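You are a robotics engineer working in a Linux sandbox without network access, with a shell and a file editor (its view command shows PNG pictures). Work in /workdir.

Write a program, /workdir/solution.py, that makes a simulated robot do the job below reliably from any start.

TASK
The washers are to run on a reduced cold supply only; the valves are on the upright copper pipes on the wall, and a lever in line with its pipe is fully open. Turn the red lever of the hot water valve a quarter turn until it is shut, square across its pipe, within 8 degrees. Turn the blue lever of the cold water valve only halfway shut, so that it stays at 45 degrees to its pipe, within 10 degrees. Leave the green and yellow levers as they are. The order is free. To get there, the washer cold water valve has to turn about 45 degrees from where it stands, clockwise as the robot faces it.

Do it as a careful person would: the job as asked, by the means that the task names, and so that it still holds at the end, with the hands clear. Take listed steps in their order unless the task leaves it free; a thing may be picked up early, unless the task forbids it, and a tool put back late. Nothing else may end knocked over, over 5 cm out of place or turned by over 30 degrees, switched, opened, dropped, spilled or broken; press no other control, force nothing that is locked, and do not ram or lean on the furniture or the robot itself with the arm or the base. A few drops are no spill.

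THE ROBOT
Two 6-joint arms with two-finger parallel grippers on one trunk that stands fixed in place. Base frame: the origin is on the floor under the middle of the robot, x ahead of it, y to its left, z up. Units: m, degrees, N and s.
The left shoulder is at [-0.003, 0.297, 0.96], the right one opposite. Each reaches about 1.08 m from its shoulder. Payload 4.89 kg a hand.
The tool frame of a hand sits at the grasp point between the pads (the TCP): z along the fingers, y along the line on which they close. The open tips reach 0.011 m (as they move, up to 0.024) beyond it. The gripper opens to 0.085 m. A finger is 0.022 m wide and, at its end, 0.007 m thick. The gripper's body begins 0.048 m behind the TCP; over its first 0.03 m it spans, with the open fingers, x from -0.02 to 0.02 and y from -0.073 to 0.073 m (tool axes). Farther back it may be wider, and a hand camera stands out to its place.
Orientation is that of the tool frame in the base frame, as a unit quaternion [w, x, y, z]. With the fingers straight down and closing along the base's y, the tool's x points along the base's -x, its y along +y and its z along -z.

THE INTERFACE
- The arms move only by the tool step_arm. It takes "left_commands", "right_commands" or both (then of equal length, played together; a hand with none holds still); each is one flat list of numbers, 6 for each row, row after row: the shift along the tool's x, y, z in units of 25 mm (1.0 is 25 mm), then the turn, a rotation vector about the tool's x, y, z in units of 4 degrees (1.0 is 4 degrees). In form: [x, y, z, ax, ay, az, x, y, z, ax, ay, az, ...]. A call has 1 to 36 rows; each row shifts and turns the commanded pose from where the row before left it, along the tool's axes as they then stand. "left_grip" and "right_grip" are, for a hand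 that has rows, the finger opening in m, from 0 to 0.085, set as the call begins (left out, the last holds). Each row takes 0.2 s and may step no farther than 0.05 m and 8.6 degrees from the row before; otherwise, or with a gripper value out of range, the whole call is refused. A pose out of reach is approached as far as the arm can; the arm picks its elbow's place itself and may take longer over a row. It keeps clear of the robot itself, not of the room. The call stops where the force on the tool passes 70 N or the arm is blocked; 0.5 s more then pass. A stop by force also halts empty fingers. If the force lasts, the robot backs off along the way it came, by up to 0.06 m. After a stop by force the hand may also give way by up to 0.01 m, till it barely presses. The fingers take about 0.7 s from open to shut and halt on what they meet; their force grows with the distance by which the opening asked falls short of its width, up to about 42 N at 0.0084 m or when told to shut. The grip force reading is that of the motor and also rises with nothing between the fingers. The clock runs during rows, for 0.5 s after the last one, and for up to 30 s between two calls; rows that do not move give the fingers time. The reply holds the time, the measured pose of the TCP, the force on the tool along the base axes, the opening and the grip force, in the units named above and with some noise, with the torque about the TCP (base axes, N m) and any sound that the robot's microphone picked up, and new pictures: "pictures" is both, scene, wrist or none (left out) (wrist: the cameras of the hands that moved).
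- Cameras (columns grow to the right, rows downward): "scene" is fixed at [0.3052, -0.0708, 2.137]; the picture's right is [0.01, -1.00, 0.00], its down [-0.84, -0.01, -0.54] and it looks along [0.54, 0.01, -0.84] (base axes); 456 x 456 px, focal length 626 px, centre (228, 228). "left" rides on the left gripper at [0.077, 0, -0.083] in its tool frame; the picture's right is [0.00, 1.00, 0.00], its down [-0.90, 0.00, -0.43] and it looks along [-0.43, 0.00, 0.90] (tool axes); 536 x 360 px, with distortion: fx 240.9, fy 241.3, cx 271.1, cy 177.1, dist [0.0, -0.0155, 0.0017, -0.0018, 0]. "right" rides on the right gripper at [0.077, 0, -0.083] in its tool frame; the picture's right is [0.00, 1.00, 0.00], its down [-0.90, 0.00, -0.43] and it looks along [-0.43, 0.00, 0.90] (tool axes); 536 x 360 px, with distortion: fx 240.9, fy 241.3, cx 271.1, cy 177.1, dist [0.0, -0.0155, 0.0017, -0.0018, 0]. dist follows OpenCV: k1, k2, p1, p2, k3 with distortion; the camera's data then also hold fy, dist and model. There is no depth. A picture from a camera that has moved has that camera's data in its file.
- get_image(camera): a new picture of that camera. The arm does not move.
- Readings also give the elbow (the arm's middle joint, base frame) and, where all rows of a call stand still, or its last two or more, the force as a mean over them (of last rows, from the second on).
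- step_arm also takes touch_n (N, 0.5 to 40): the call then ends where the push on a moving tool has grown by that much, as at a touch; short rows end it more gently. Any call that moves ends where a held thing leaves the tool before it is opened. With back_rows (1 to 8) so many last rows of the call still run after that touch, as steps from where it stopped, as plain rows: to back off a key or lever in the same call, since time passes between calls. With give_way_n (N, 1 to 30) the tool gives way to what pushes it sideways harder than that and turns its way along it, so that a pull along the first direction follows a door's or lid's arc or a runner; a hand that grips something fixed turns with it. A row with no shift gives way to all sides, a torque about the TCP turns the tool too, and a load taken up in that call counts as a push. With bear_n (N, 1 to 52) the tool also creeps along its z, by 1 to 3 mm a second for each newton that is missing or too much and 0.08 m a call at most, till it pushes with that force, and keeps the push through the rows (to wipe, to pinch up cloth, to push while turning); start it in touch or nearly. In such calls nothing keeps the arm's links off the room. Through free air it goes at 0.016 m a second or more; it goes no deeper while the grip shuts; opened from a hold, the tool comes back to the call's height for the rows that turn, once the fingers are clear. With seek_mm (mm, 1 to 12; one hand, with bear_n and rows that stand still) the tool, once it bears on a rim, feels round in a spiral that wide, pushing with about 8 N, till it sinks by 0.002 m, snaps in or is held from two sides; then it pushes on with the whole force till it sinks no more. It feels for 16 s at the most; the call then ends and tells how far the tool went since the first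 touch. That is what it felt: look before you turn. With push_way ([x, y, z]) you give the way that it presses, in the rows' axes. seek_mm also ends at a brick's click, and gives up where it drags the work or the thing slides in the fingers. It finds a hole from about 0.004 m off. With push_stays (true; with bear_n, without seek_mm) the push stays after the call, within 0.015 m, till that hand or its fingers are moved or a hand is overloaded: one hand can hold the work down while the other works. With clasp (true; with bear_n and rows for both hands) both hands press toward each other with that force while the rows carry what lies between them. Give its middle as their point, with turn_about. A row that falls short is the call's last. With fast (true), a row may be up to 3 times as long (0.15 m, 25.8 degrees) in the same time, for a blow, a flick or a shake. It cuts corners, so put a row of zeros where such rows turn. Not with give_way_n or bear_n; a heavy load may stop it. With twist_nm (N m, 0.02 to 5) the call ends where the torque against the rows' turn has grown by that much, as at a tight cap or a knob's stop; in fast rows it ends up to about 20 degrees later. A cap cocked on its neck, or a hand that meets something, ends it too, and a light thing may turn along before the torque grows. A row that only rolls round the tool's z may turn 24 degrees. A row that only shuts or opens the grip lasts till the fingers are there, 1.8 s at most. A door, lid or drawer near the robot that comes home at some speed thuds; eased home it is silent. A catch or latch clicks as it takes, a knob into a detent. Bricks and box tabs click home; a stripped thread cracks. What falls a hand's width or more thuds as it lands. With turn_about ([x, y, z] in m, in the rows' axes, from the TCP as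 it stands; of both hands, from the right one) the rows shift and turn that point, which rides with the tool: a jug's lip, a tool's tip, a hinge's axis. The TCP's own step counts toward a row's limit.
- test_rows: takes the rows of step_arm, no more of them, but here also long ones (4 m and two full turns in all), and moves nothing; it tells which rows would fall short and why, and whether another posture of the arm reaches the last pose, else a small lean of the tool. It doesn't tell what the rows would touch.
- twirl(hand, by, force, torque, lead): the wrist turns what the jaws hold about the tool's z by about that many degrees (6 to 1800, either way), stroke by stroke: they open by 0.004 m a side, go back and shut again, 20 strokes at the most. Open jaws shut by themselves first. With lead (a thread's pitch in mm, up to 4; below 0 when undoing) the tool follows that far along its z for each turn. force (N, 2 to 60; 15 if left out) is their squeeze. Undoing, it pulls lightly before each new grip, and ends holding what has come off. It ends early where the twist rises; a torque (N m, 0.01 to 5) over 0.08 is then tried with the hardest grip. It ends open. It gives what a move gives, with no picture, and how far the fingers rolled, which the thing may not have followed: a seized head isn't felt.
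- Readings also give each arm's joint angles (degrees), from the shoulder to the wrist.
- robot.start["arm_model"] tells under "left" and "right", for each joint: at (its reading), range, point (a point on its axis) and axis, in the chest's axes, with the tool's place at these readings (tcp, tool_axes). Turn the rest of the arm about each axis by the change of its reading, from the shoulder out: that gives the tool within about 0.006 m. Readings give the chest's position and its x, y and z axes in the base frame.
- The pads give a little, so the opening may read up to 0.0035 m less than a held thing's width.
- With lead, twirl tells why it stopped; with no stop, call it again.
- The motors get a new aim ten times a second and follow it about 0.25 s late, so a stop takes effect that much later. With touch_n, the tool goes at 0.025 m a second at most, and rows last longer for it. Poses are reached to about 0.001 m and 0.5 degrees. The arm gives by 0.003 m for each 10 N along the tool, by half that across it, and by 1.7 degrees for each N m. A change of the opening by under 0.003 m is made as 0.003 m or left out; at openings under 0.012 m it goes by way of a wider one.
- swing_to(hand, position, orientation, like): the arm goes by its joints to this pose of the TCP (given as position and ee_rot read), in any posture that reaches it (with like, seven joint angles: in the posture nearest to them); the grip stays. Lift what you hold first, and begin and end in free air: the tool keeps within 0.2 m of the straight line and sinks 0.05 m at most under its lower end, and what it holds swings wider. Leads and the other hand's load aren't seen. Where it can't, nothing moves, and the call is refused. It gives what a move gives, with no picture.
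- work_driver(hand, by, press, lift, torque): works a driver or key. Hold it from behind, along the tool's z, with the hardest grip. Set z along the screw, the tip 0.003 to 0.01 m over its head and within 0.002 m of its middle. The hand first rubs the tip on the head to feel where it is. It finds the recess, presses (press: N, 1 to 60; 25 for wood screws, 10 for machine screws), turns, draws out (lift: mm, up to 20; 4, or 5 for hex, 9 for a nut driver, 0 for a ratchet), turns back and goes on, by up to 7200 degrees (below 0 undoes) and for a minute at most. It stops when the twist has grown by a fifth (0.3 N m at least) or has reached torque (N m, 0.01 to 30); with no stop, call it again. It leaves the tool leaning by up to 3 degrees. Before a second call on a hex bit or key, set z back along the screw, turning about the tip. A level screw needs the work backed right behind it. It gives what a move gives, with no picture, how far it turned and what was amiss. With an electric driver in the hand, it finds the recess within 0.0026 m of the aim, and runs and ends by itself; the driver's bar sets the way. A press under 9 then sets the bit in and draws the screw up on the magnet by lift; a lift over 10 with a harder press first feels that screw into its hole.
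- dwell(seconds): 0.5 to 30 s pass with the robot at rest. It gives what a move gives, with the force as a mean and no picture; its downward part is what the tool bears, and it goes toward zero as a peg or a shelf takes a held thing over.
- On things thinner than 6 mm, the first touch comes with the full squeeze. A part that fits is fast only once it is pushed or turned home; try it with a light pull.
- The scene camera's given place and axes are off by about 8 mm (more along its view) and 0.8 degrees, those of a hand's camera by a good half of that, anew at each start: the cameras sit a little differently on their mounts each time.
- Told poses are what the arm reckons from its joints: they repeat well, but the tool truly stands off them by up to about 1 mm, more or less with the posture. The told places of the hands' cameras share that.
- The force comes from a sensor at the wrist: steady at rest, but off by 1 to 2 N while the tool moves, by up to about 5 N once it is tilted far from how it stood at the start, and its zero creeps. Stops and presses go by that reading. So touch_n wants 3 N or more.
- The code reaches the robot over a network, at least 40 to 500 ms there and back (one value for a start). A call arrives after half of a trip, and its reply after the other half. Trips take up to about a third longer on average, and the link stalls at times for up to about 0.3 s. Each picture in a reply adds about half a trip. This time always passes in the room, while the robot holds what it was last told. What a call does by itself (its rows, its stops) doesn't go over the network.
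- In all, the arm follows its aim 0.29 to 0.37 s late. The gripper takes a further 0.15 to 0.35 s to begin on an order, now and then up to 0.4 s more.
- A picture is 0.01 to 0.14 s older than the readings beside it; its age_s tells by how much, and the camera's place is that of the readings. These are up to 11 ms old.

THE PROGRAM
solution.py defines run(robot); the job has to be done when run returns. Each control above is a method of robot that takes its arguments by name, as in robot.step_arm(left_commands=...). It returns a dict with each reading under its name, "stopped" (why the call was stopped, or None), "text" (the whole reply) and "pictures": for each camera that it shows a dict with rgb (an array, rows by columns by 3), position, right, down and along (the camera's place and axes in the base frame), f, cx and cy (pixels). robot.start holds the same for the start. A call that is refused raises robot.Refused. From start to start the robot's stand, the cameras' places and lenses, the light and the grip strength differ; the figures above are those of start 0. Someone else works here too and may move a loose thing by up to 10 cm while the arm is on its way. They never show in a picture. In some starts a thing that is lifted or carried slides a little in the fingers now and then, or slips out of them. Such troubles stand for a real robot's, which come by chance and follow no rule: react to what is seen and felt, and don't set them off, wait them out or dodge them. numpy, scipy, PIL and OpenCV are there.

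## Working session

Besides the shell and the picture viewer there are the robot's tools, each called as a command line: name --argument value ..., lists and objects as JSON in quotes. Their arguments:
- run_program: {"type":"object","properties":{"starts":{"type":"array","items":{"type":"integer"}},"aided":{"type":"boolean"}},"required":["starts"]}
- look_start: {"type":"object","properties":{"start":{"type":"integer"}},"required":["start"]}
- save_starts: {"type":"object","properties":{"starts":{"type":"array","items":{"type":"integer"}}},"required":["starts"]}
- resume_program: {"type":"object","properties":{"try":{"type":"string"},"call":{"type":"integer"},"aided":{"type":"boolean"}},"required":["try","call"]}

Start 0 reads:
t: 0.0
left_position: [0.3723, 0.1106, 1.4304]
left_ee_rot: [0.001, 0.0, 1.0, 0.0]
left_contact_force: [0.0, 0.0, 0.0]
left_wrist_torque: [0.0, 0.0, 0.0]
left_opening: 0.0851
left_finger_force: 0.0
left_joint angles: [27.0, 7.5, 0.0, 34.5, 42.2, 90.0, 27.0]
left_elbow: [0.107, 0.3882, 1.381]
right_position: [0.3481, -0.1702, 1.43]
right_ee_rot: [0.0, 0.0, 1.0, 0.0]
right_contact_force: [0.0, 0.0, 0.0]
right_wrist_torque: [0.0, 0.0, 0.0]
right_opening: 0.0851
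right_finger_force: 0.1
right_joint angles: [20.3, -1.4, 0.0, 44.3, 43.0, 90.0, 20.3]
right_elbow: [0.0479, -0.417, 1.3849]
chest position: [-0.0001, -0.0, 0.9601]
chest axes: [[1.0, 0.0, 0.0], [0.0, 1.0, 0.0], [0.0, 0.0, 1.0]]
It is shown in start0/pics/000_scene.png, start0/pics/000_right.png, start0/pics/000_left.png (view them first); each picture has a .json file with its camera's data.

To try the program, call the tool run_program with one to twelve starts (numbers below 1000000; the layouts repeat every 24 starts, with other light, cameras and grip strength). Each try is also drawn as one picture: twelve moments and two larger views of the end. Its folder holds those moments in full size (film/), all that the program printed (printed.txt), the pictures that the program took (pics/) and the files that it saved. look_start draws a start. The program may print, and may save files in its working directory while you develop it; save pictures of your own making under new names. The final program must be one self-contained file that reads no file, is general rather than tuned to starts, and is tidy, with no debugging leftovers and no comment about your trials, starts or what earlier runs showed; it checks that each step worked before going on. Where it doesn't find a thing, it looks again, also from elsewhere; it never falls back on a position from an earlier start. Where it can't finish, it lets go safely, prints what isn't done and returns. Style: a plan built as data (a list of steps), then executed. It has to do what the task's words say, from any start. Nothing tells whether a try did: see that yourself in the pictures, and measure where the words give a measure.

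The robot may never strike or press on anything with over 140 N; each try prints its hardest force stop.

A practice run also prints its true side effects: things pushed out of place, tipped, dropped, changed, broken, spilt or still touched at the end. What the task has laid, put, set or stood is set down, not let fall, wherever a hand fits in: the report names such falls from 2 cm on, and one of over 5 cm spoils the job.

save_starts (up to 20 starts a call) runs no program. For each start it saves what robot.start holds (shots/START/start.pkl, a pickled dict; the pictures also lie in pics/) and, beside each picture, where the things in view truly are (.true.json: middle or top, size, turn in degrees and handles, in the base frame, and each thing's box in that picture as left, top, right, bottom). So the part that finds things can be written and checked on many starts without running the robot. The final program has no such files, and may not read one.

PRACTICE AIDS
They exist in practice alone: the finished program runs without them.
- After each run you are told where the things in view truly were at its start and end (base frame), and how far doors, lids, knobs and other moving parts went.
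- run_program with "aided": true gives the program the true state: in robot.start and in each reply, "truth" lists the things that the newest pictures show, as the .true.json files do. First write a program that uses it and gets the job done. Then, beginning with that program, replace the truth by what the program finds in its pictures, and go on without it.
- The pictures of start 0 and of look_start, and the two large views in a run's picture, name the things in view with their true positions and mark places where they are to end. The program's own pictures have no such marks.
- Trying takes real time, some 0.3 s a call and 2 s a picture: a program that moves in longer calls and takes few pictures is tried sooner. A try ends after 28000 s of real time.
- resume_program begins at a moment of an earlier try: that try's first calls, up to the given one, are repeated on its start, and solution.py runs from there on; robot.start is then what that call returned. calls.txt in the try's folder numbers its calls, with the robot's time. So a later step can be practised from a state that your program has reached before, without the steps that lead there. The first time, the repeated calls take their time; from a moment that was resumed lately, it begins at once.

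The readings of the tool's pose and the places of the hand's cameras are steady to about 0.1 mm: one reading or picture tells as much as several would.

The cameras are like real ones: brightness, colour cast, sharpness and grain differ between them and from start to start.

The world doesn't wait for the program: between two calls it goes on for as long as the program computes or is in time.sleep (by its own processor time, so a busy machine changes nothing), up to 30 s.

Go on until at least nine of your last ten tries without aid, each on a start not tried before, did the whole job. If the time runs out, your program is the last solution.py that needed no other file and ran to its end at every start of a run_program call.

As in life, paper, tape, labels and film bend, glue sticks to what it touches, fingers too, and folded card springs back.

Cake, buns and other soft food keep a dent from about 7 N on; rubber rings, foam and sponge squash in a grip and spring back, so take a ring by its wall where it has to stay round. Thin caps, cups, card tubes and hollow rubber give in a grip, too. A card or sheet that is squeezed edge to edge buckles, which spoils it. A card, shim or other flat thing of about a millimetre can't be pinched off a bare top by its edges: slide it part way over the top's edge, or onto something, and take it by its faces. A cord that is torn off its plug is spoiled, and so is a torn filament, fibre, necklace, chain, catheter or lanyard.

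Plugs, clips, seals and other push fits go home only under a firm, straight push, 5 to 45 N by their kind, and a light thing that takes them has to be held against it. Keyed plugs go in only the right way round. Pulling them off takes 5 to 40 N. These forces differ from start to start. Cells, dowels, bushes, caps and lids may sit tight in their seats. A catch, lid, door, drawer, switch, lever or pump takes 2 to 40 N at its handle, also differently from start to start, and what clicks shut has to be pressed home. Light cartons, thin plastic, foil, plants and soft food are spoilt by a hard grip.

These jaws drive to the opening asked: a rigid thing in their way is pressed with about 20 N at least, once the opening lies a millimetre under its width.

```bash
cd /workdir; ls -laR . | head -50; for f in start0/pics/*.json; do echo $f; cat $f; echo; done
```

```text
.:
total 16
drwxr-xr-x  4 agent agent 4096 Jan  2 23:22 .
drwxr-xr-x 22 root  root  4096 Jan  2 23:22 ..
drwxr-xr-x  2 agent agent 4096 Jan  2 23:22 pics
drwxr-xr-x  3 agent agent 4096 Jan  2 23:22 start0

./pics:
total 8
drwxr-xr-x 2 agent agent 4096 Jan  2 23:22 .
drwxr-xr-x 4 agent agent 4096 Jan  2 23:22 ..

./start0:
total 12
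drwxr-xr-x 3 agent agent 4096 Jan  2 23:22 .
drwxr-xr-x 4 agent agent 4096 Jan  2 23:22 ..
drwxr-xr-x 2 agent agent 4096 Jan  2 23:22 pics

./start0/pics:
total 720
drwxr-xr-x 2 agent agent   4096 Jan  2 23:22 .
drwxr-xr-x 3 agent agent   4096 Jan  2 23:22 ..
-rw-r--r-- 1 agent agent    269 Jan  1  1970 000_left.json
-rw-r--r-- 1 agent agent 240916 Jan  1  1970 000_left.png
-rw-r--r-- 1 agent agent    270 Jan  1  1970 000_right.json
-rw-r--r-- 1 agent agent 214805 Jan  1  1970 000_right.png
-rw-r--r-- 1 agent agent    196 Jan  1  1970 000_scene.json
-rw-r--r-- 1 agent agent 254980 Jan  1  1970 000_scene.png
start0/pics/000_left.json
{"position": [0.2955, 0.1107, 1.513], "right": [-0.001, 1.0, -0.0014], "down": [0.902, 0.0015, 0.4317], "along": [0.4317, -0.0008, -0.902], "f": 240.9, "cx": 271.1, "cy": 177.1, "fy": 241.3, "dist": [0.0, -0.0155, 0.0017, -0.0018, 0], "model": "radial", "age_s": 0.025}
start0/pics/000_right.json
{"position": [0.2721, -0.1697, 1.5126], "right": [-0.0014, 1.0, 0.0003], "down": [0.9027, 0.0012, 0.4303], "along": [0.4303, 0.001, -0.9027], "f": 240.9, "cx": 271.1, "cy": 177.1, "fy": 241.3, "dist": [0.0, -0.0155, 0.0017, -0.0018, 0], "model": "radial", "age_s": 0.03}
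start0/pics/000_scene.json
{"position": [0.3052, -0.0708, 2.137], "right": [0.01, -0.9999, 0.0], "down": [-0.8415, -0.0085, -0.5402], "along": [0.5402, 0.0054, -0.8415], "f": 626.4, "cx": 228.0, "cy": 228.0, "age_s": 0.077}
```

View /workdir/start0/pics/000_scene.png

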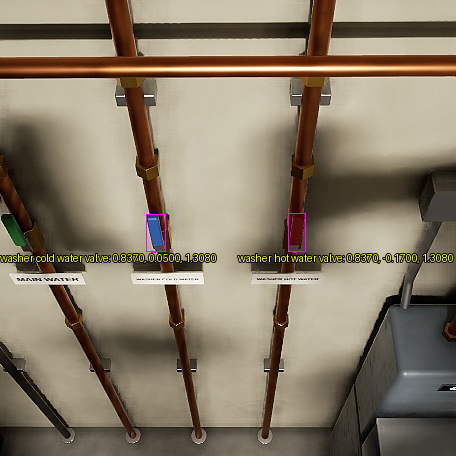

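View /workdir/start0/pics/000_right.png

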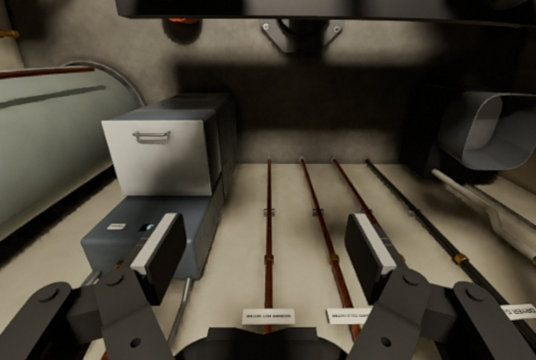

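View /workdir/start0/pics/000_left.png

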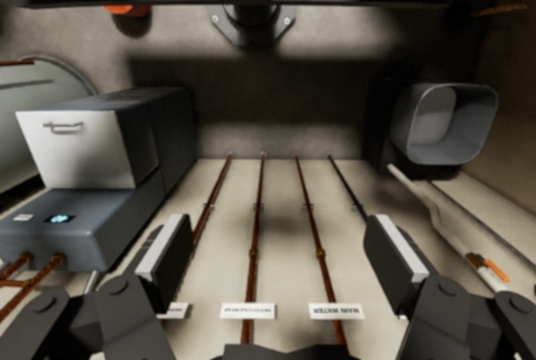

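save_starts --starts '[0,1,2,3,4,5,6,7,8,9,10,11]'

```text
shots/0: start.pkl, pics/000_scene.true.json, pics/000_right.true.json, pics/000_left.true.json
shots/1: start.pkl, pics/000_scene.true.json, pics/000_right.true.json, pics/000_left.true.json
shots/2: start.pkl, pics/000_scene.true.json, pics/000_right.true.json, pics/000_left.true.json
shots/3: start.pkl, pics/000_scene.true.json, pics/000_right.true.json, pics/000_left.true.json
shots/4: start.pkl, pics/000_scene.true.json, pics/000_right.true.json, pics/000_left.true.json
shots/5: start.pkl, pics/000_scene.true.json, pics/000_right.true.json, pics/000_left.true.json
shots/6: start.pkl, pics/000_scene.true.json, pics/000_right.true.json, pics/000_left.true.json
shots/7: start.pkl, pics/000_scene.true.json, pics/000_right.true.json, pics/000_left.true.json
shots/8: start.pkl, pics/000_scene.true.json, pics/000_right.true.json, pics/000_left.true.json
shots/9: start.pkl, pics/000_scene.true.json, pics/000_right.true.json, pics/000_left.true.json
shots/10: start.pkl, pics/000_scene.true.json, pics/000_right.true.json, pics/000_left.true.json
shots/11: start.pkl, pics/000_scene.true.json, pics/000_right.true.json, pics/000_left.true.json
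```

look_start --start 1

```text
t: 0.0
left_position: [0.382, 0.0672, 1.4298]
left_ee_rot: [0.0, 0.0, 1.0, 0.0]
left_contact_force: [0.0, 0.0, 0.0]
left_wrist_torque: [0.0, 0.0, 0.0]
left_opening: 0.0852
left_finger_force: 0.0
left_joint angles: [31.3, 14.5, 0.0, 25.4, 40.0, 90.0, 31.3]
left_elbow: [0.147, 0.359, 1.3711]
right_position: [0.3341, -0.1976, 1.4296]
right_ee_rot: [0.0, 0.0, 1.0, 0.0]
right_contact_force: [0.0, 0.0, 0.0]
right_wrist_torque: [0.0, 0.0, 0.0]
right_opening: 0.0852
right_finger_force: 0.1
right_joint angles: [16.7, -5.2, 0.0, 47.8, 42.6, 90.0, 16.7]
right_elbow: [0.0212, -0.424, 1.383]
chest position: [-0.0, 0.0, 0.96]
chest axes: [[1.0, 0.0004, 0.0], [-0.0004, 1.0, 0.0], [0.0, 0.0, 1.0]]
pictures: runs/002_start1/pics/000_scene.png, runs/002_start1/pics/000_right.png, runs/002_start1/pics/000_left.png
```

```bash
cd /workdir; for s in 0 1 2 3; do echo == $s; for c in scene left right; do cat shots/$s/pics/000_$c.true.json; echo; done; done; python3 -c "
import pickle
d=pickle.load(open('shots/0/start.pkl','rb'))
for k,v in d.items():
    if k!='pictures': print(k,repr(v))
for k,v in d['pictures'].items():
    print(k,{a:(b if a!='rgb' else (b.shape,b.dtype)) for a,b in v.items()})
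"; ls shots/0/pics; nproc; python3 -V; python3 -c "import cv2,scipy;print(cv2.__version__,scipy.__version__)"
```

```text
== 0
{"time_s": 0.0, "things": [{"name": "washer hot water valve", "centre": [0.837, -0.17, 1.308], "handles": [[0.836, -0.17, 1.32]], "moves": "turns", "axis": [-1.0, 0.0, 0.0], "pivot": [0.848, -0.17, 1.25], "now": 90.0, "shut_open": [0.0, 90.0], "box": [288, 213, 305, 251]}, {"name": "washer cold water valve", "centre": [0.837, 0.05, 1.308], "handles": [[0.836, 0.05, 1.32]], "moves": "turns", "axis": [-1.0, 0.0, 0.0], "pivot": [0.848, 0.05, 1.25], "now": 90.0, "shut_open": [0.0, 90.0], "box": [146, 214, 165, 251]}]}
{"time_s": 0.0, "things": [{"name": "washer hot water valve", "centre": [0.837, -0.17, 1.308], "handles": [[0.836, -0.17, 1.32]], "moves": "turns", "axis": [-1.0, 0.0, 0.0], "pivot": [0.848, -0.17, 1.25], "now": 90.0, "shut_open": [0.0, 90.0]}, {"name": "washer cold water valve", "centre": [0.837, 0.05, 1.308], "handles": [[0.836, 0.05, 1.32]], "moves": "turns", "axis": [-1.0, 0.0, 0.0], "pivot": [0.848, 0.05, 1.25], "now": 90.0, "shut_open": [0.0, 90.0]}]}
{"time_s": 0.0, "things": [{"name": "washer hot water valve", "centre": [0.837, -0.17, 1.308], "handles": [[0.836, -0.17, 1.32]], "moves": "turns", "axis": [-1.0, 0.0, 0.0], "pivot": [0.848, -0.17, 1.25], "now": 90.0, "shut_open": [0.0, 90.0]}, {"name": "washer cold water valve", "centre": [0.837, 0.05, 1.308], "handles": [[0.836, 0.05, 1.32]], "moves": "turns", "axis": [-1.0, 0.0, 0.0], "pivot": [0.848, 0.05, 1.25], "now": 90.0, "shut_open": [0.0, 90.0]}]}
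== 1
{"time_s": 0.0, "things": [{"name": "washer hot water valve", "centre": [0.687, -0.22, 1.308], "handles": [[0.686, -0.22, 1.32]], "moves": "turns", "axis": [-1.0, 0.0, 0.0], "pivot": [0.698, -0.22, 1.25], "now": 90.0, "shut_open": [0.0, 90.0], "box": [261, 165, 280, 204]}, {"name": "washer cold water valve", "centre": [0.687, 0.0, 1.308], "handles": [[0.686, 0.0, 1.32]], "moves": "turns", "axis": [-1.0, 0.0, 0.0], "pivot": [0.698, 0.0, 1.25], "now": 90.0, "shut_open": [0.0, 90.0], "box": [107, 205, 130, 240]}, {"name": "main water valve", "centre": [0.687, 0.22, 1.308], "handles": [[0.686, 0.22, 1.32]], "moves": "turns", "axis": [-1.0, 0.0, 0.0], "pivot": [0.698, 0.22, 1.25], "now": 90.0, "shut_open": [0.0, 90.0]}]}
{"time_s": 0.0, "things": [{"name": "washer hot water valve", "centre": [0.687, -0.22, 1.308], "handles": [[0.686, -0.22, 1.32]], "moves": "turns", "axis": [-1.0, 0.0, 0.0], "pivot": [0.698, -0.22, 1.25], "now": 90.0, "shut_open": [0.0, 90.0]}, {"name": "washer cold water valve", "centre": [0.687, 0.0, 1.308], "handles": [[0.686, 0.0, 1.32]], "moves": "turns", "axis": [-1.0, 0.0, 0.0], "pivot": [0.698, 0.0, 1.25], "now": 90.0, "shut_open": [0.0, 90.0], "box": [223, 309, 240, 349]}, {"name": "main water valve", "centre": [0.687, 0.22, 1.308], "handles": [[0.686, 0.22, 1.32]], "moves": "turns", "axis": [-1.0, 0.0, 0.0], "pivot": [0.698, 0.22, 1.25], "now": 90.0, "shut_open": [0.0, 90.0], "box": [358, 308, 393, 372]}]}
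{"time_s": 0.0, "things": [{"name": "washer hot water valve", "centre": [0.687, -0.22, 1.308], "handles": [[0.686, -0.22, 1.32]], "moves": "turns", "axis": [-1.0, 0.0, 0.0], "pivot": [0.698, -0.22, 1.25], "now": 90.0, "shut_open": [0.0, 90.0], "box": [252, 328, 263, 355]}, {"name": "washer cold water valve", "centre": [0.687, 0.0, 1.308], "handles": [[0.686, 0.0, 1.32]], "moves": "turns", "axis": [-1.0, 0.0, 0.0], "pivot": [0.698, 0.0, 1.25], "now": 90.0, "shut_open": [0.0, 90.0], "box": [375, 327, 388, 349]}, {"name": "main water valve", "centre": [0.687, 0.22, 1.308], "handles": [[0.686, 0.22, 1.32]], "moves": "turns", "axis": [-1.0, 0.0, 0.0], "pivot": [0.698, 0.22, 1.25], "now": 90.0, "shut_open": [0.0, 90.0]}]}
== 2
{"time_s": 0.0, "things": [{"name": "washer hot water valve", "centre": [0.687, -0.12, 1.308], "handles": [[0.686, -0.12, 1.32]], "moves": "turns", "axis": [-1.0, 0.0, 0.0], "pivot": [0.698, -0.12, 1.25], "now": 90.0, "shut_open": [0.0, 90.0], "box": [258, 141, 276, 172]}, {"name": "washer cold water valve", "centre": [0.687, 0.1, 1.308], "handles": [[0.686, 0.1, 1.32]], "moves": "turns", "axis": [-1.0, 0.0, 0.0], "pivot": [0.698, 0.1, 1.25], "now": 90.0, "shut_open": [0.0, 90.0], "box": [104, 190, 129, 216]}, {"name": "main water valve", "centre": [0.687, 0.32, 1.308], "handles": [[0.686, 0.32, 1.32]], "moves": "turns", "axis": [-1.0, 0.0, 0.0], "pivot": [0.698, 0.32, 1.25], "now": 90.0, "shut_open": [0.0, 90.0]}]}
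{"time_s": 0.0, "things": [{"name": "washer hot water valve", "centre": [0.687, -0.12, 1.308], "handles": [[0.686, -0.12, 1.32]], "moves": "turns", "axis": [-1.0, 0.0, 0.0], "pivot": [0.698, -0.12, 1.25], "now": 90.0, "shut_open": [0.0, 90.0]}, {"name": "washer cold water valve", "centre": [0.687, 0.1, 1.308], "handles": [[0.686, 0.1, 1.32]], "moves": "turns", "axis": [-1.0, 0.0, 0.0], "pivot": [0.698, 0.1, 1.25], "now": 90.0, "shut_open": [0.0, 90.0], "box": [246, 318, 259, 361]}, {"name": "main water valve", "centre": [0.687, 0.32, 1.308], "handles": [[0.686, 0.32, 1.32]], "moves": "turns", "axis": [-1.0, 0.0, 0.0], "pivot": [0.698, 0.32, 1.25], "now": 90.0, "shut_open": [0.0, 90.0], "box": [376, 317, 402, 364]}]}
{"time_s": 0.0, "things": [{"name": "washer hot water valve", "centre": [0.687, -0.12, 1.308], "handles": [[0.686, -0.12, 1.32]], "moves": "turns", "axis": [-1.0, 0.0, 0.0], "pivot": [0.698, -0.12, 1.25], "now": 90.0, "shut_open": [0.0, 90.0], "box": [312, 329, 322, 342]}, {"name": "washer cold water valve", "centre": [0.687, 0.1, 1.308], "handles": [[0.686, 0.1, 1.32]], "moves": "turns", "axis": [-1.0, 0.0, 0.0], "pivot": [0.698, 0.1, 1.25], "now": 90.0, "shut_open": [0.0, 90.0], "box": [448, 350, 464, 369]}, {"name": "main water valve", "centre": [0.687, 0.32, 1.308], "handles": [[0.686, 0.32, 1.32]], "moves": "turns", "axis": [-1.0, 0.0, 0.0], "pivot": [0.698, 0.32, 1.25], "now": 90.0, "shut_open": [0.0, 90.0], "box": [537, 321, 547, 333]}]}
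== 3
{"time_s": 0.0, "things": [{"name": "washer hot water valve", "centre": [0.837, -0.17, 1.308], "handles": [[0.836, -0.17, 1.32]], "moves": "turns", "axis": [-1.0, 0.0, 0.0], "pivot": [0.848, -0.17, 1.25], "now": 90.0, "shut_open": [0.0, 90.0], "box": [300, 192, 319, 222]}, {"name": "washer cold water valve", "centre": [0.837, 0.05, 1.308], "handles": [[0.836, 0.05, 1.32]], "moves": "turns", "axis": [-1.0, 0.0, 0.0], "pivot": [0.848, 0.05, 1.25], "now": 90.0, "shut_open": [0.0, 90.0], "box": [158, 167, 177, 199]}]}
{"time_s": 0.0, "things": [{"name": "washer hot water valve", "centre": [0.837, -0.17, 1.308], "handles": [[0.836, -0.17, 1.32]], "moves": "turns", "axis": [-1.0, 0.0, 0.0], "pivot": [0.848, -0.17, 1.25], "now": 90.0, "shut_open": [0.0, 90.0]}, {"name": "washer cold water valve", "centre": [0.837, 0.05, 1.308], "handles": [[0.836, 0.05, 1.32]], "moves": "turns", "axis": [-1.0, 0.0, 0.0], "pivot": [0.848, 0.05, 1.25], "now": 90.0, "shut_open": [0.0, 90.0]}]}
{"time_s": 0.0, "things": [{"name": "washer hot water valve", "centre": [0.837, -0.17, 1.308], "handles": [[0.836, -0.17, 1.32]], "moves": "turns", "axis": [-1.0, 0.0, 0.0], "pivot": [0.848, -0.17, 1.25], "now": 90.0, "shut_open": [0.0, 90.0]}, {"name": "washer cold water valve", "centre": [0.837, 0.05, 1.308], "handles": [[0.836, 0.05, 1.32]], "moves": "turns", "axis": [-1.0, 0.0, 0.0], "pivot": [0.848, 0.05, 1.25], "now": 90.0, "shut_open": [0.0, 90.0]}]}
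stopped None
text 't: 0.0\nleft_position: [0.3723, 0.1106, 1.4304]\nleft_ee_rot: [0.001, 0.0, 1.0, 0.0]\nleft_contact_force: [0.0, 0.0, 0.0]\nleft_wrist_torque: [0.0, 0.0, 0.0]\nleft_opening: 0.0851\nleft_finger_force: 0.0\nleft_joint angles: [27.0, 7.5, 0.0, 34.5, 42.2, 90.0, 27.0]\nleft_elbow: [0.107, 0.3882, 1.381]\nright_position: [0.3481, -0.1702, 1.43]\nright_ee_rot: [0.0, 0.0, 1.0, 0.0]\nright_contact_force: [0.0, 0.0, 0.0]\nright_wrist_torque: [0.0, 0.0, 0.0]\nright_opening: 0.0851\nright_finger_force: 0.1\nright_joint angles: [20.3, -1.4, 0.0, 44.3, 43.0, 90.0, 20.3]\nright_elbow: [0.0479, -0.417, 1.3849]\nchest position: [-0.0001, -0.0, 0.9601]\nchest axes: [[1.0, 0.0, 0.0], [0.0, 1.0, 0.0], [0.0, 0.0, 1.0]]'
t 0.0
left_position [0.3723, 0.1106, 1.4304]
left_ee_rot [0.001, 0.0, 1.0, 0.0]
left_contact_force [0.0, 0.0, 0.0]
left_wrist_torque [0.0, 0.0, 0.0]
left_opening 0.0851
left_finger_force 0.0
left_joint angles [27.0, 7.5, 0.0, 34.5, 42.2, 90.0, 27.0]
left_elbow [0.107, 0.3882, 1.381]
right_position [0.3481, -0.1702, 1.43]
right_ee_rot [0.0, 0.0, 1.0, 0.0]
right_contact_force [0.0, 0.0, 0.0]
right_wrist_torque [0.0, 0.0, 0.0]
right_opening 0.0851
right_finger_force 0.1
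right_joint angles [20.3, -1.4, 0.0, 44.3, 43.0, 90.0, 20.3]
right_elbow [0.0479, -0.417, 1.3849]
chest position [-0.0001, -0.0, 0.9601]
chest axes [[1.0, 0.0, 0.0], [0.0, 1.0, 0.0], [0.0, 0.0, 1.0]]
arm_model {'left': {'at': [26.99, 7.54, 0.0, 34.52, 42.16, 90.0, 26.98], 'range': [[-170.0, 170.0], [-95.0, 112.0], [0.0, 0.0], [2.0, 164.0], [-66.0, 273.0], [-170.0, 170.0], [-175.0, 175.0]], 'point': [[0.06, 0.42, 0.0], [-0.0026, 0.297, 0.0], [-0.0026, 0.297, 0.0], [0.1065, 0.3885, 0.4213], [0.3405, 0.2692, 0.7123], [0.2829, 0.1561, 0.7123], [0.3721, 0.1106, 0.6125]], 'axis': [[0.0, 0.0, -1.0], [0.4539, 0.8911, 0.0], [0.0, 0.0, 0.0], [0.4539, 0.8911, 0.0], [-0.4539, -0.8911, 0.0], [0.8911, -0.4539, 0.0017], [-0.0015, 0.0009, 1.0]], 'slides': [False, False, False, False, False, False, False], 'tcp': [0.3724, 0.1105, 0.4705], 'tool_axes': [[-1.0, 0.0002, -0.0015], [0.0002, 1.0, -0.0009], [0.0015, -0.0009, -1.0]]}, 'right': {'at': [20.31, -1.37, 0.0, 44.3, 42.96, 89.96, 20.3], 'range': [[-170.0, 170.0], [-95.0, 112.0], [0.0, 0.0], [2.0, 164.0], [-66.0, 273.0], [-170.0, 170.0], [-175.0, 175.0]], 'point': [[0.06, -0.42, 0.0], [0.0121, -0.2906, 0.0], [0.0121, -0.2906, 0.0], [0.0481, -0.417, 0.4249], [0.2985, -0.3243, 0.7119], [0.2544, -0.2052, 0.7119], [0.3482, -0.1704, 0.6119]], 'axis': [[0.0, 0.0, 1.0], [-0.3472, 0.9378, 0.0], [0.0, 0.0, 0.0], [-0.3472, 0.9378, 0.0], [0.3472, -0.9378, 0.0], [-0.9378, -0.3472, -0.0004], [0.0002, 0.0007, -1.0]], 'slides': [False, False, False, False, False, False, False], 'tcp': [0.3482, -0.1703, 0.4699], 'tool_axes': [[-1.0, -0.0002, -0.0002], [-0.0002, 1.0, 0.0007], [0.0002, 0.0007, -1.0]]}}
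scene {'position': array([ 0.3052, -0.0708,  2.137 ]), 'right': array([ 0.01  , -0.9999,  0.    ]), 'down': array([-0.8415, -0.0085, -0.5402]), 'along': array([ 0.5402,  0.0054, -0.8415]), 'f': 626.4, 'cx': 228.0, 'cy': 228.0, 'age_s': 0.077, 'rgb': ((456, 456, 3), dtype('uint8'))}
right {'position': array([ 0.2721, -0.1697,  1.5126]), 'right': array([-1.4e-03,  1.0e+00,  3.0e-04]), 'down': array([0.9027, 0.0012, 0.4303]), 'along': array([ 0.4303,  0.001 , -0.9027]), 'f': 240.9, 'cx': 271.1, 'cy': 177.1, 'fy': 241.3, 'dist': array([ 0.    , -0.0155,  0.0017, -0.0018,  0.    ]), 'model': 'radial', 'age_s': 0.03, 'rgb': ((360, 536, 3), dtype('uint8'))}
left {'position': array([0.2955, 0.1107, 1.513 ]), 'right': array([-0.001 ,  1.    , -0.0014]), 'down': array([0.902 , 0.0015, 0.4317]), 'along': array([ 4.317e-01, -8.000e-04, -9.020e-01]), 'f': 240.9, 'cx': 271.1, 'cy': 177.1, 'fy': 241.3, 'dist': array([ 0.    , -0.0155,  0.0017, -0.0018,  0.    ]), 'model': 'radial', 'age_s': 0.025, 'rgb': ((360, 536, 3), dtype('uint8'))}
000_left.json
000_left.png
000_left.true.json
000_right.json
000_right.png
000_right.true.json
000_scene.json
000_scene.png
000_scene.true.json
2
Python 3.13.15
4.12.0 1.16.1
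```

```bash
cd /workdir; mkdir -p dev; python3 -c "
import pickle,numpy as np
from PIL import Image
ims=[pickle.load(open(f'shots/{s}/start.pkl','rb'))['pictures']['scene']['rgb'] for s in range(12)]
print([i.shape for i in ims])
Image.fromarray(np.vstack([np.hstack(ims[i*4:i*4+4]) for i in range(3)])).save('dev/scenes_a.png')
"
```

```text
[(456, 456, 3), (456, 456, 3), (456, 456, 3), (456, 456, 3), (456, 456, 3), (456, 456, 3), (456, 456, 3), (456, 456, 3), (456, 456, 3), (456, 456, 3), (456, 456, 3), (456, 456, 3)]
```

View /workdir/dev/scenes_a.png

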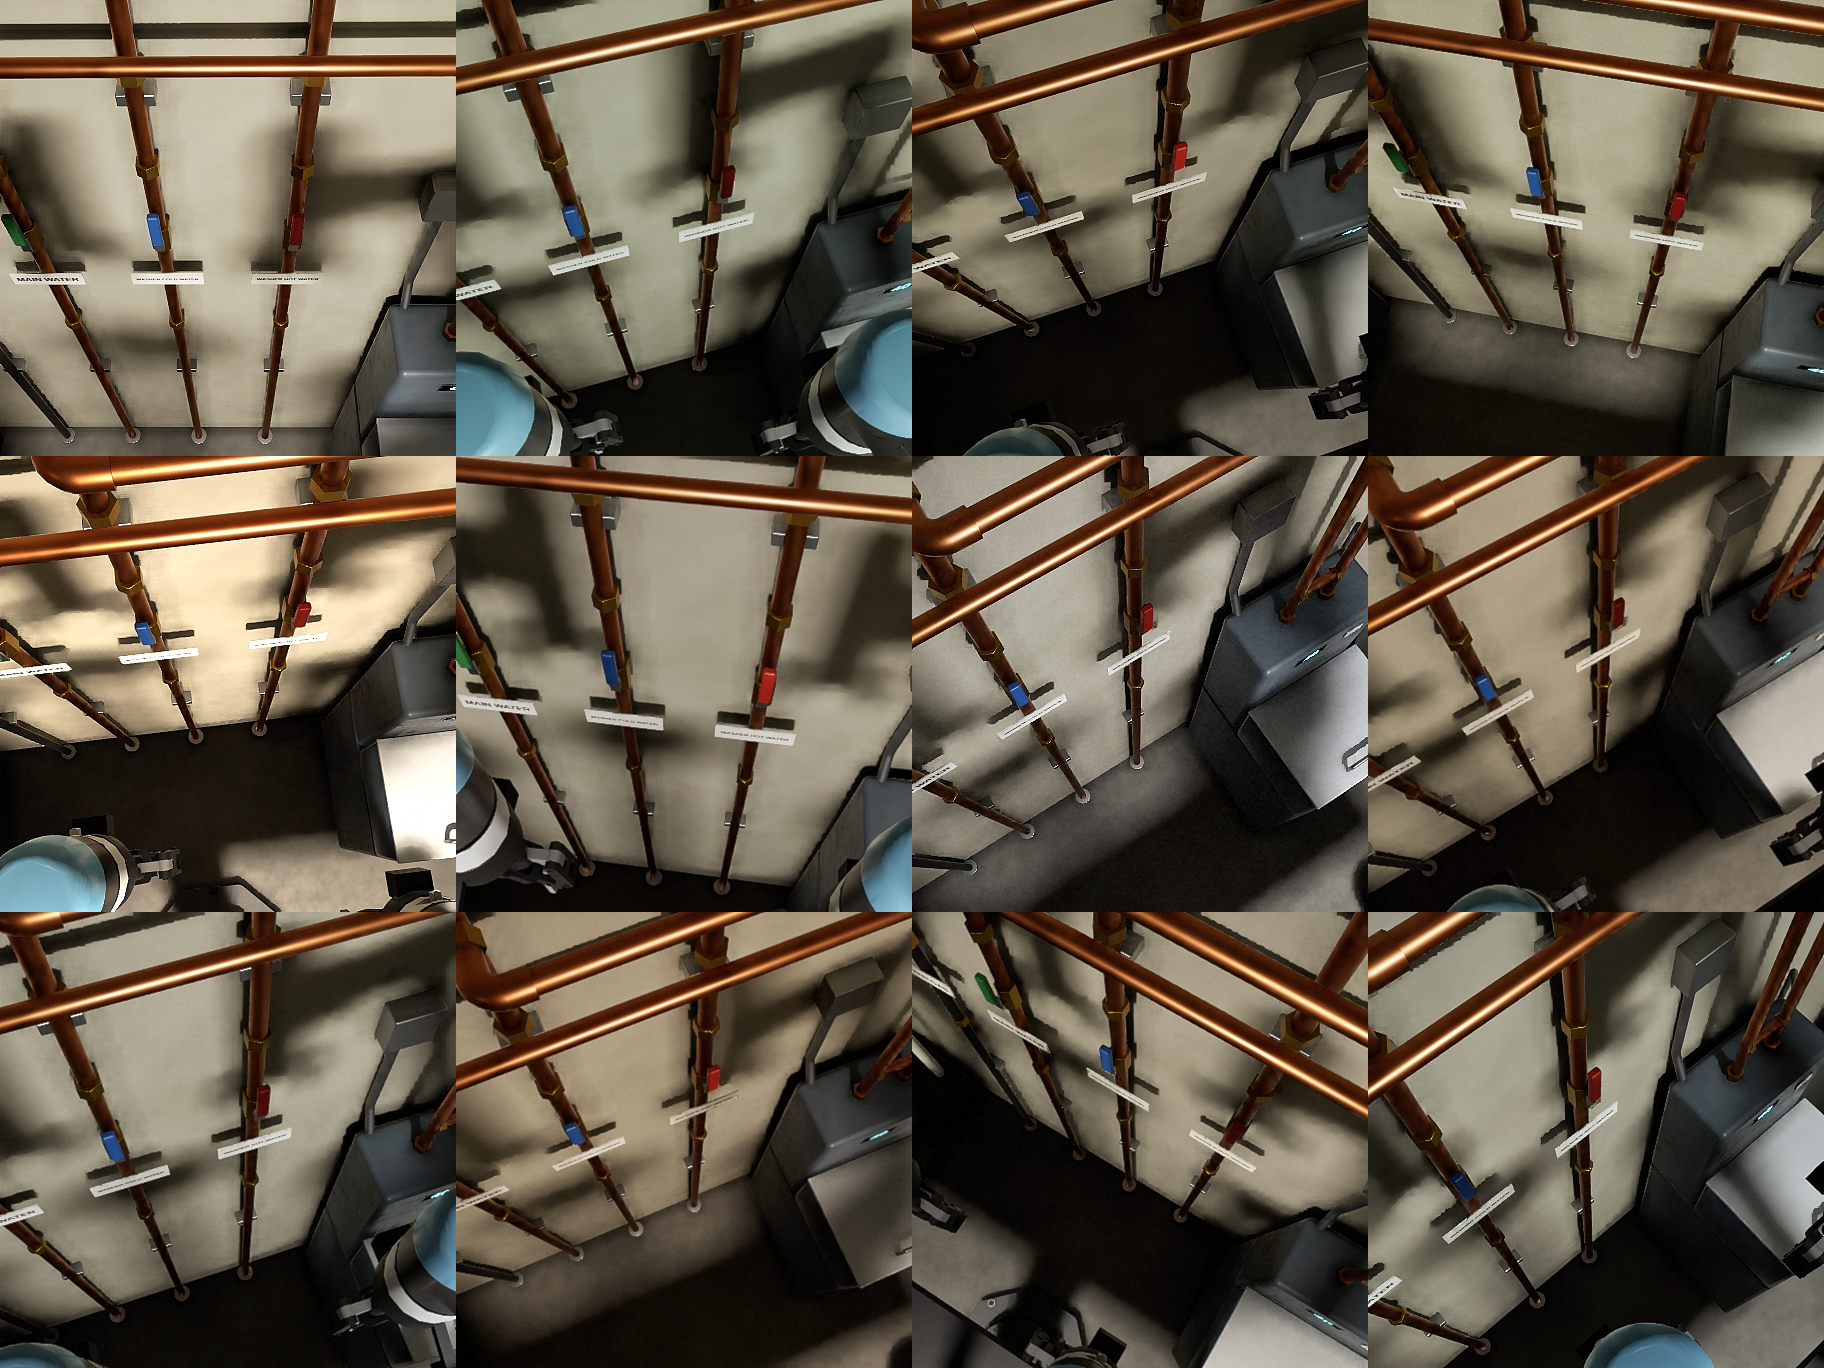

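```bash
cd /workdir; python3 -c "
import pickle,json,numpy as np
for s in range(12):
    d=pickle.load(open(f'shots/{s}/start.pkl','rb'))
    t=json.load(open(f'shots/{s}/pics/000_scene.true.json'))
    print(s,d['left_position'],d['right_position'],d['left_ee_rot'],d['chest position'],d['pictures']['scene']['position'],d['pictures']['scene']['f'])
    print('   ',d['left_joint angles'],d['right_joint angles'])
    for c in ('left','right'):
        p=d['pictures'][c]; print('   ',c,p['f'],p['fy'],p['cx'],p['cy'],p['dist'],p['model'],p['rgb'].shape, np.round(p['position']-d[c+'_position'],4),p['along'])
    for th in t['things']: print('    ',th['name'],th['pivot'],th['axis'],th['now'],th['centre'])
"
```

```text
0 [0.3723, 0.1106, 1.4304] [0.3481, -0.1702, 1.43] [0.001, 0.0, 1.0, 0.0] [-0.0001, -0.0, 0.9601] [ 0.3052 -0.0708  2.137 ] 626.4
    [27.0, 7.5, 0.0, 34.5, 42.2, 90.0, 27.0] [20.3, -1.4, 0.0, 44.3, 43.0, 90.0, 20.3]
    left 240.9 241.3 271.1 177.1 [ 0.     -0.0155  0.0017 -0.0018  0.    ] radial (360, 536, 3) [-0.0768  0.0001  0.0826] [ 4.317e-01 -8.000e-04 -9.020e-01]
    right 240.9 241.3 271.1 177.1 [ 0.     -0.0155  0.0017 -0.0018  0.    ] radial (360, 536, 3) [-0.076   0.0005  0.0826] [ 0.4303  0.001  -0.9027]
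     washer hot water valve [0.848, -0.17, 1.25] [-1.0, 0.0, 0.0] 90.0 [0.837, -0.17, 1.308]
     washer cold water valve [0.848, 0.05, 1.25] [-1.0, 0.0, 0.0] 90.0 [0.837, 0.05, 1.308]
1 [0.382, 0.0672, 1.4298] [0.3341, -0.1976, 1.4296] [0.0, 0.0, 1.0, 0.0] [-0.0, 0.0, 0.96] [ 0.2917 -0.0381  2.112 ] 626.4
    [31.3, 14.5, 0.0, 25.4, 40.0, 90.0, 31.3] [16.7, -5.2, 0.0, 47.8, 42.6, 90.0, 16.7]
    left 240.9 241.3 271.1 177.1 [ 0.     -0.0155  0.0017 -0.0018  0.    ] radial (360, 536, 3) [-0.0769  0.0001  0.0825] [ 4.289e-01  1.000e-04 -9.034e-01]
    right 240.9 241.3 271.1 177.1 [ 0.     -0.0155  0.0017 -0.0018  0.    ] radial (360, 536, 3) [-0.0759  0.0006  0.0829] [ 0.4286 -0.     -0.9035]
     washer hot water valve [0.698, -0.22, 1.25] [-1.0, 0.0, 0.0] 90.0 [0.687, -0.22, 1.308]
     washer cold water valve [0.698, 0.0, 1.25] [-1.0, 0.0, 0.0] 90.0 [0.687, 0.0, 1.308]
     main water valve [0.698, 0.22, 1.25] [-1.0, 0.0, 0.0] 90.0 [0.687, 0.22, 1.308]
2 [0.3657, 0.1309, 1.4303] [0.3297, -0.2044, 1.43] [0.001, 0.0, 1.0, -0.001] [-0.0002, -0.0, 0.9601] [0.4041 0.0273 2.1253] 626.4
    [24.9, 4.5, 0.0, 38.2, 42.8, 90.0, 24.9] [15.8, -6.2, 0.0, 48.6, 42.4, 90.0, 15.8]
    left 240.9 241.3 271.1 177.1 [ 0.     -0.0155  0.0017 -0.0018  0.    ] radial (360, 536, 3) [-0.077   0.0001  0.0823] [ 4.321e-01  3.000e-04 -9.018e-01]
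    right 240.9 241.3 271.1 177.1 [ 0.     -0.0155  0.0017 -0.0018  0.    ] radial (360, 536, 3) [-0.0761  0.0006  0.0826] [ 0.4302  0.002  -0.9028]
     washer hot water valve [0.698, -0.12, 1.25] [-1.0, 0.0, 0.0] 90.0 [0.687, -0.12, 1.308]
     washer cold water valve [0.698, 0.1, 1.25] [-1.0, 0.0, 0.0] 90.0 [0.687, 0.1, 1.308]
     main water valve [0.698, 0.32, 1.25] [-1.0, 0.0, 0.0] 90.0 [0.687, 0.32, 1.308]
3 [0.3694, 0.1172, 1.4304] [0.3403, -0.1859, 1.4635] [0.0, -0.002, 1.0, -0.001] [0.0001, -0.0002, 0.9601] [ 0.4446 -0.1231  2.1809] 626.4
    [26.3, 6.4, 0.0, 35.9, 42.4, 89.9, 26.5] [18.3, 1.9, 0.0, 33.2, 35.1, 90.0, 18.3]
    left 240.9 241.3 271.1 177.1 [ 0.     -0.0155  0.0017 -0.0018  0.    ] radial (360, 536, 3) [-0.0766  0.0001  0.0824] [ 0.4305 -0.0011 -0.9026]
    right 240.9 241.3 271.1 177.1 [ 0.     -0.0155  0.0017 -0.0018  0.    ] radial (360, 536, 3) [-0.0761  0.0004  0.0824] [ 4.300e-01  1.000e-04 -9.028e-01]
     washer hot water valve [0.848, -0.17, 1.25] [-1.0, 0.0, 0.0] 90.0 [0.837, -0.17, 1.308]
     washer cold water valve [0.848, 0.05, 1.25] [-1.0, 0.0, 0.0] 90.0 [0.837, 0.05, 1.308]
4 [0.3857, 0.0427, 1.4294] [0.3037, -0.2416, 1.4552] [0.0, 0.0, 1.0, 0.0] [0.0001, -0.0002, 0.9601] [ 0.4202 -0.094   2.1486] 626.4
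    [33.6, 19.4, 0.0, 18.2, 37.5, 90.0, 33.6] [9.9, -8.2, 0.0, 44.3, 36.1, 90.0, 9.8]
    left 240.9 241.3 271.1 177.1 [ 0.     -0.0155  0.0017 -0.0018  0.    ] radial (360, 536, 3) [-0.0766  0.0001  0.0828] [ 0.4295  0.0018 -0.9031]
    right 240.9 241.3 271.1 177.1 [ 0.     -0.0155  0.0017 -0.0018  0.    ] radial (360, 536, 3) [-0.0762  0.0008  0.0824] [ 0.4291  0.0011 -0.9033]
     washer hot water valve [0.698, -0.22, 1.25] [-1.0, 0.0, 0.0] 90.0 [0.687, -0.22, 1.308]
     washer cold water valve [0.698, 0.0, 1.25] [-1.0, 0.0, 0.0] 90.0 [0.687, 0.0, 1.308]
     main water valve [0.698, 0.22, 1.25] [-1.0, 0.0, 0.0] 90.0 [0.687, 0.22, 1.308]
5 [0.3663, 0.1278, 1.43] [0.336, -0.1935, 1.4305] [0.0, 0.0, 1.0, 0.0] [-0.0, 0.0001, 0.9599] [ 0.2226 -0.0715  2.0743] 626.4
    [25.2, 4.9, 0.0, 37.7, 42.6, 90.0, 25.2] [17.3, -4.7, 0.0, 47.3, 42.7, 89.9, 17.2]
    left 240.9 241.3 271.1 177.1 [ 0.     -0.0155  0.0017 -0.0018  0.    ] radial (360, 536, 3) [-0.0769  0.0002  0.0823] [ 4.299e-01  3.000e-04 -9.028e-01]
    right 240.9 241.3 271.1 177.1 [ 0.     -0.0155  0.0017 -0.0018  0.    ] radial (360, 536, 3) [-0.0763  0.0003  0.0826] [ 0.4329  0.0024 -0.9014]
     washer hot water valve [0.698, -0.12, 1.25] [-1.0, 0.0, 0.0] 90.0 [0.687, -0.12, 1.308]
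     washer cold water valve [0.698, 0.1, 1.25] [-1.0, 0.0, 0.0] 90.0 [0.687, 0.1, 1.308]
     main water valve [0.698, 0.32, 1.25] [-1.0, 0.0, 0.0] 90.0 [0.687, 0.32, 1.308]
6 [0.3765, 0.0943, 1.4295] [0.3378, -0.1903, 1.4604] [-0.001, 0.0, 1.0, 0.0] [0.0001, -0.0001, 0.96] [0.5255 0.0471 2.1801] 626.4
    [28.7, 10.0, 0.0, 31.5, 41.5, 90.0, 28.7] [17.7, 0.6, 0.0, 35.3, 35.9, 90.0, 17.7]
    left 240.9 241.3 271.1 177.1 [ 0.     -0.0155  0.0017 -0.0018  0.    ] radial (360, 536, 3) [-0.0767  0.0001  0.0827] [ 4.294e-01  3.000e-04 -9.031e-01]
    right 240.9 241.3 271.1 177.1 [ 0.     -0.0155  0.0017 -0.0018  0.    ] radial (360, 536, 3) [-0.0762  0.0006  0.0825] [ 4.301e-01  8.000e-04 -9.027e-01]
     washer hot water valve [0.848, -0.17, 1.25] [-1.0, 0.0, 0.0] 90.0 [0.837, -0.17, 1.308]
     washer cold water valve [0.848, 0.05, 1.25] [-1.0, 0.0, 0.0] 90.0 [0.837, 0.05, 1.308]
7 [0.3791, 0.0853, 1.4294] [0.3066, -0.2385, 1.4597] [-0.001, -0.001, 1.0, 0.0] [0.0, 0.0001, 0.9598] [0.372  0.0056 2.1445] 626.4
    [29.5, 11.5, 0.0, 29.7, 41.1, 90.0, 29.6] [10.4, -6.9, 0.0, 42.2, 35.3, 90.0, 10.4]
    left 240.9 241.3 271.1 177.1 [ 0.     -0.0155  0.0017 -0.0018  0.    ] radial (360, 536, 3) [-0.077  -0.0001  0.0827] [ 4.298e-01  7.000e-04 -9.029e-01]
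    right 240.9 241.3 271.1 177.1 [ 0.     -0.0155  0.0017 -0.0018  0.    ] radial (360, 536, 3) [-0.0762  0.0008  0.0824] [ 4.303e-01 -7.000e-04 -9.027e-01]
     washer hot water valve [0.698, -0.22, 1.25] [-1.0, 0.0, 0.0] 90.0 [0.687, -0.22, 1.308]
     washer cold water valve [0.698, 0.0, 1.25] [-1.0, 0.0, 0.0] 90.0 [0.687, 0.0, 1.308]
     main water valve [0.698, 0.22, 1.25] [-1.0, 0.0, 0.0] 90.0 [0.687, 0.22, 1.308]
8 [0.3527, 0.1634, 1.4295] [0.3603, -0.1419, 1.43] [-0.001, 0.0, 1.0, 0.0] [0.0001, -0.0002, 0.9602] [0.3095 0.0487 2.1088] 626.4
    [21.1, -0.2, 0.0, 43.2, 42.9, 90.0, 21.2] [23.6, 2.7, 0.0, 40.2, 42.9, 90.0, 23.6]
    left 240.9 241.3 271.1 177.1 [ 0.     -0.0155  0.0017 -0.0018  0.    ] radial (360, 536, 3) [-0.077   0.0002  0.0826] [ 0.4281  0.0015 -0.9037]
    right 240.9 241.3 271.1 177.1 [ 0.     -0.0155  0.0017 -0.0018  0.    ] radial (360, 536, 3) [-0.0762  0.0003  0.0821] [ 0.4297  0.0018 -0.903 ]
     washer hot water valve [0.698, -0.12, 1.25] [-1.0, 0.0, 0.0] 90.0 [0.687, -0.12, 1.308]
     washer cold water valve [0.698, 0.1, 1.25] [-1.0, 0.0, 0.0] 90.0 [0.687, 0.1, 1.308]
     main water valve [0.698, 0.32, 1.25] [-1.0, 0.0, 0.0] 90.0 [0.687, 0.32, 1.308]
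9 [0.3752, 0.0981, 1.4301] [0.3295, -0.2046, 1.4295] [0.0, 0.0, 1.0, 0.0] [0.0001, -0.0, 0.9599] [ 5.4230e-01 -8.0000e-04  2.1917e+00] 626.4
    [28.3, 9.4, 0.0, 32.2, 41.7, 90.0, 28.3] [15.7, -6.3, 0.0, 48.8, 42.5, 90.0, 15.8]
    left 240.9 241.3 271.1 177.1 [ 0.     -0.0155  0.0017 -0.0018  0.    ] radial (360, 536, 3) [-0.0769  0.0002  0.0825] [ 4.305e-01 -8.000e-04 -9.026e-01]
    right 240.9 241.3 271.1 177.1 [ 0.     -0.0155  0.0017 -0.0018  0.    ] radial (360, 536, 3) [-0.076   0.0006  0.0825] [ 0.4297 -0.0012 -0.9029]
     washer hot water valve [0.848, -0.17, 1.25] [-1.0, 0.0, 0.0] 90.0 [0.837, -0.17, 1.308]
     washer cold water valve [0.848, 0.05, 1.25] [-1.0, 0.0, 0.0] 90.0 [0.837, 0.05, 1.308]
10 [0.3825, 0.0675, 1.4299] [0.3218, -0.2168, 1.4302] [0.0, -0.001, 1.0, 0.0] [-0.0, -0.0002, 0.96] [ 0.4231 -0.2017  2.1428] 581.3
    [31.2, 14.5, 0.0, 25.5, 40.0, 90.0, 31.3] [13.9, -8.1, 0.0, 50.2, 42.2, 89.9, 13.8]
    left 240.9 241.3 271.1 177.1 [ 0.     -0.0155  0.0017 -0.0018  0.    ] radial (360, 536, 3) [-0.0766  0.0001  0.0823] [ 4.303e-01 -5.000e-04 -9.027e-01]
    right 240.9 241.3 271.1 177.1 [ 0.     -0.0155  0.0017 -0.0018  0.    ] radial (360, 536, 3) [-0.0759  0.0005  0.082 ] [ 0.4323  0.0013 -0.9017]
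     washer hot water valve [0.698, -0.22, 1.25] [-1.0, 0.0, 0.0] 90.0 [0.687, -0.22, 1.308]
     washer cold water valve [0.698, 0.0, 1.25] [-1.0, 0.0, 0.0] 90.0 [0.687, 0.0, 1.308]
     main water valve [0.698, 0.22, 1.25] [-1.0, 0.0, 0.0] 90.0 [0.687, 0.22, 1.308]
11 [0.3737, 0.1047, 1.4299] [0.3537, -0.1598, 1.4299] [0.0, 0.0, 1.0, 0.0] [-0.0001, 0.0001, 0.96] [0.3879 0.1315 2.0939] 626.4
    [27.6, 8.4, 0.0, 33.6, 42.0, 90.0, 27.6] [21.6, 0.1, 0.0, 42.8, 43.0, 90.0, 21.5]
    left 240.9 241.3 271.1 177.1 [ 0.     -0.0155  0.0017 -0.0018  0.    ] radial (360, 536, 3) [-0.0774  0.0001  0.0823] [ 4.311e-01 -7.000e-04 -9.023e-01]
    right 240.9 241.3 271.1 177.1 [ 0.     -0.0155  0.0017 -0.0018  0.    ] radial (360, 536, 3) [-0.0765  0.0004  0.0825] [ 4.315e-01  4.000e-04 -9.021e-01]
     washer hot water valve [0.698, -0.12, 1.25] [-1.0, 0.0, 0.0] 90.0 [0.687, -0.12, 1.308]
     washer cold water valve [0.698, 0.1, 1.25] [-1.0, 0.0, 0.0] 90.0 [0.687, 0.1, 1.308]
     main water valve [0.698, 0.32, 1.25] [-1.0, 0.0, 0.0] 90.0 [0.687, 0.32, 1.308]
```

```bash
cd /workdir; cat > dev/lib.py <<'EOF'
import pickle
import numpy as np
from scipy.spatial.transform import Rotation as Rot

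FACE = np.array([[0,0,1.],[0,1,0],[-1,0,0]])
def rx(d): return Rot.from_euler('x',d,degrees=True).as_matrix()
def ry(d): return Rot.from_euler('y',d,degrees=True).as_matrix()
def rz(d): return Rot.from_euler('z',d,degrees=True).as_matrix()
def pose(r,h):
    q=r[h+'_ee_rot']
    return np.array(r[h+'_position']),Rot.from_quat([q[1],q[2],q[3],q[0]]).as_matrix()
def nrows(a,b,step=0.035,turn=7.5):
    return max(1,int(np.ceil(max(np.linalg.norm(b[0]-a[0])/step,np.degrees(Rot.from_matrix(a[1].T@b[1]).magnitude())/turn))))
def line(a,b,n):
    v=Rot.from_matrix(a[1].T@b[1]).as_rotvec()
    return [(a[0]+(b[0]-a[0])*t,a[1]@Rot.from_rotvec(v*t).as_matrix()) for t in np.linspace(0,1,n+1)]
def rows(path):
    out=[]
    for (p,R),(q,S) in zip(path,path[1:]):
        out+=list(R.T@(q-p)/0.025)+list(Rot.from_matrix(R.T@S).as_rotvec(degrees=True)/4)
    return [float(x) for x in out]
class Rig:
    def __init__(s,robot):
        s.robot=robot; s.r=robot.start; s.log=[]
    def show(s,hands,tag=''):
        r=s.r
        for h in hands:
            p,R=pose(r,h)
            print(tag,h,'t',r['t'],p,'eul',np.round(Rot.from_matrix(R@FACE.T).as_euler('xyz',degrees=True),1),'F',r[h+'_contact_force'],'T',r[h+'_wrist_torque'],'open',r[h+'_opening'],r[h+'_finger_force'],'J',r[h+'_joint angles'],'stop',r['stopped'])
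    def go(s,goals,step=0.035,**kw):
        n=max(nrows(pose(s.r,h),g,step) for h,g in goals.items())
        a={h+'_commands':rows(line(pose(s.r,h),g,n))+[0.]*6 for h,g in goals.items()}
        s.r=s.robot.step_arm(**a,**kw)
        s.show(goals)
        for h,g in goals.items(): print('    err mm',np.round((pose(s.r,h)[0]-g[0])*1000,1))
        if s.r.get('pictures'): s.log.append(s.r)
        return s.r
    def save(s):
        pickle.dump(s.log,open('views.pkl','wb'))
EOF
cat dev/lib.py > solution.py; cat >> solution.py <<'EOF'
def run(robot):
    g=Rig(robot)
    T={t['name']:t for t in robot.start['truth']}
    print(robot.start['truth'])
    P={'right':np.array(T['washer hot water valve']['pivot']),'left':np.array(T['washer cold water valve']['pivot'])}
    g.go({'left':(np.array([0.40,0.14,1.40]),ry(20)@FACE),'right':(np.array([0.40,-0.17,1.40]),ry(20)@FACE)},pictures='both')
    print(g.r['text'])
    g.go({h:(P[h]+[-0.14,0,0.08],ry(20)@FACE) for h in P},pictures='wrist')
    g.go({h:(P[h]+[-0.07,0,0.08],FACE) for h in P},pictures='both')
    g.go({'left':(P['left']+[-0.10,0.09,0.08],rz(-35)@ry(15)@FACE),'right':(P['right']+[-0.10,-0.09,0.08],rz(35)@ry(15)@FACE)},pictures='both')
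    g.go({'left':(P['left']+[-0.09,0.11,0.08],rz(-55)@ry(15)@FACE),'right':(P['right']+[-0.09,-0.11,0.08],rz(55)@ry(15)@FACE)},pictures='wrist')
    g.go({h:(P[h]+[-0.14,0,0.08],ry(20)@FACE) for h in P})
    g.save()
EOF
```

```text
(no output)
```

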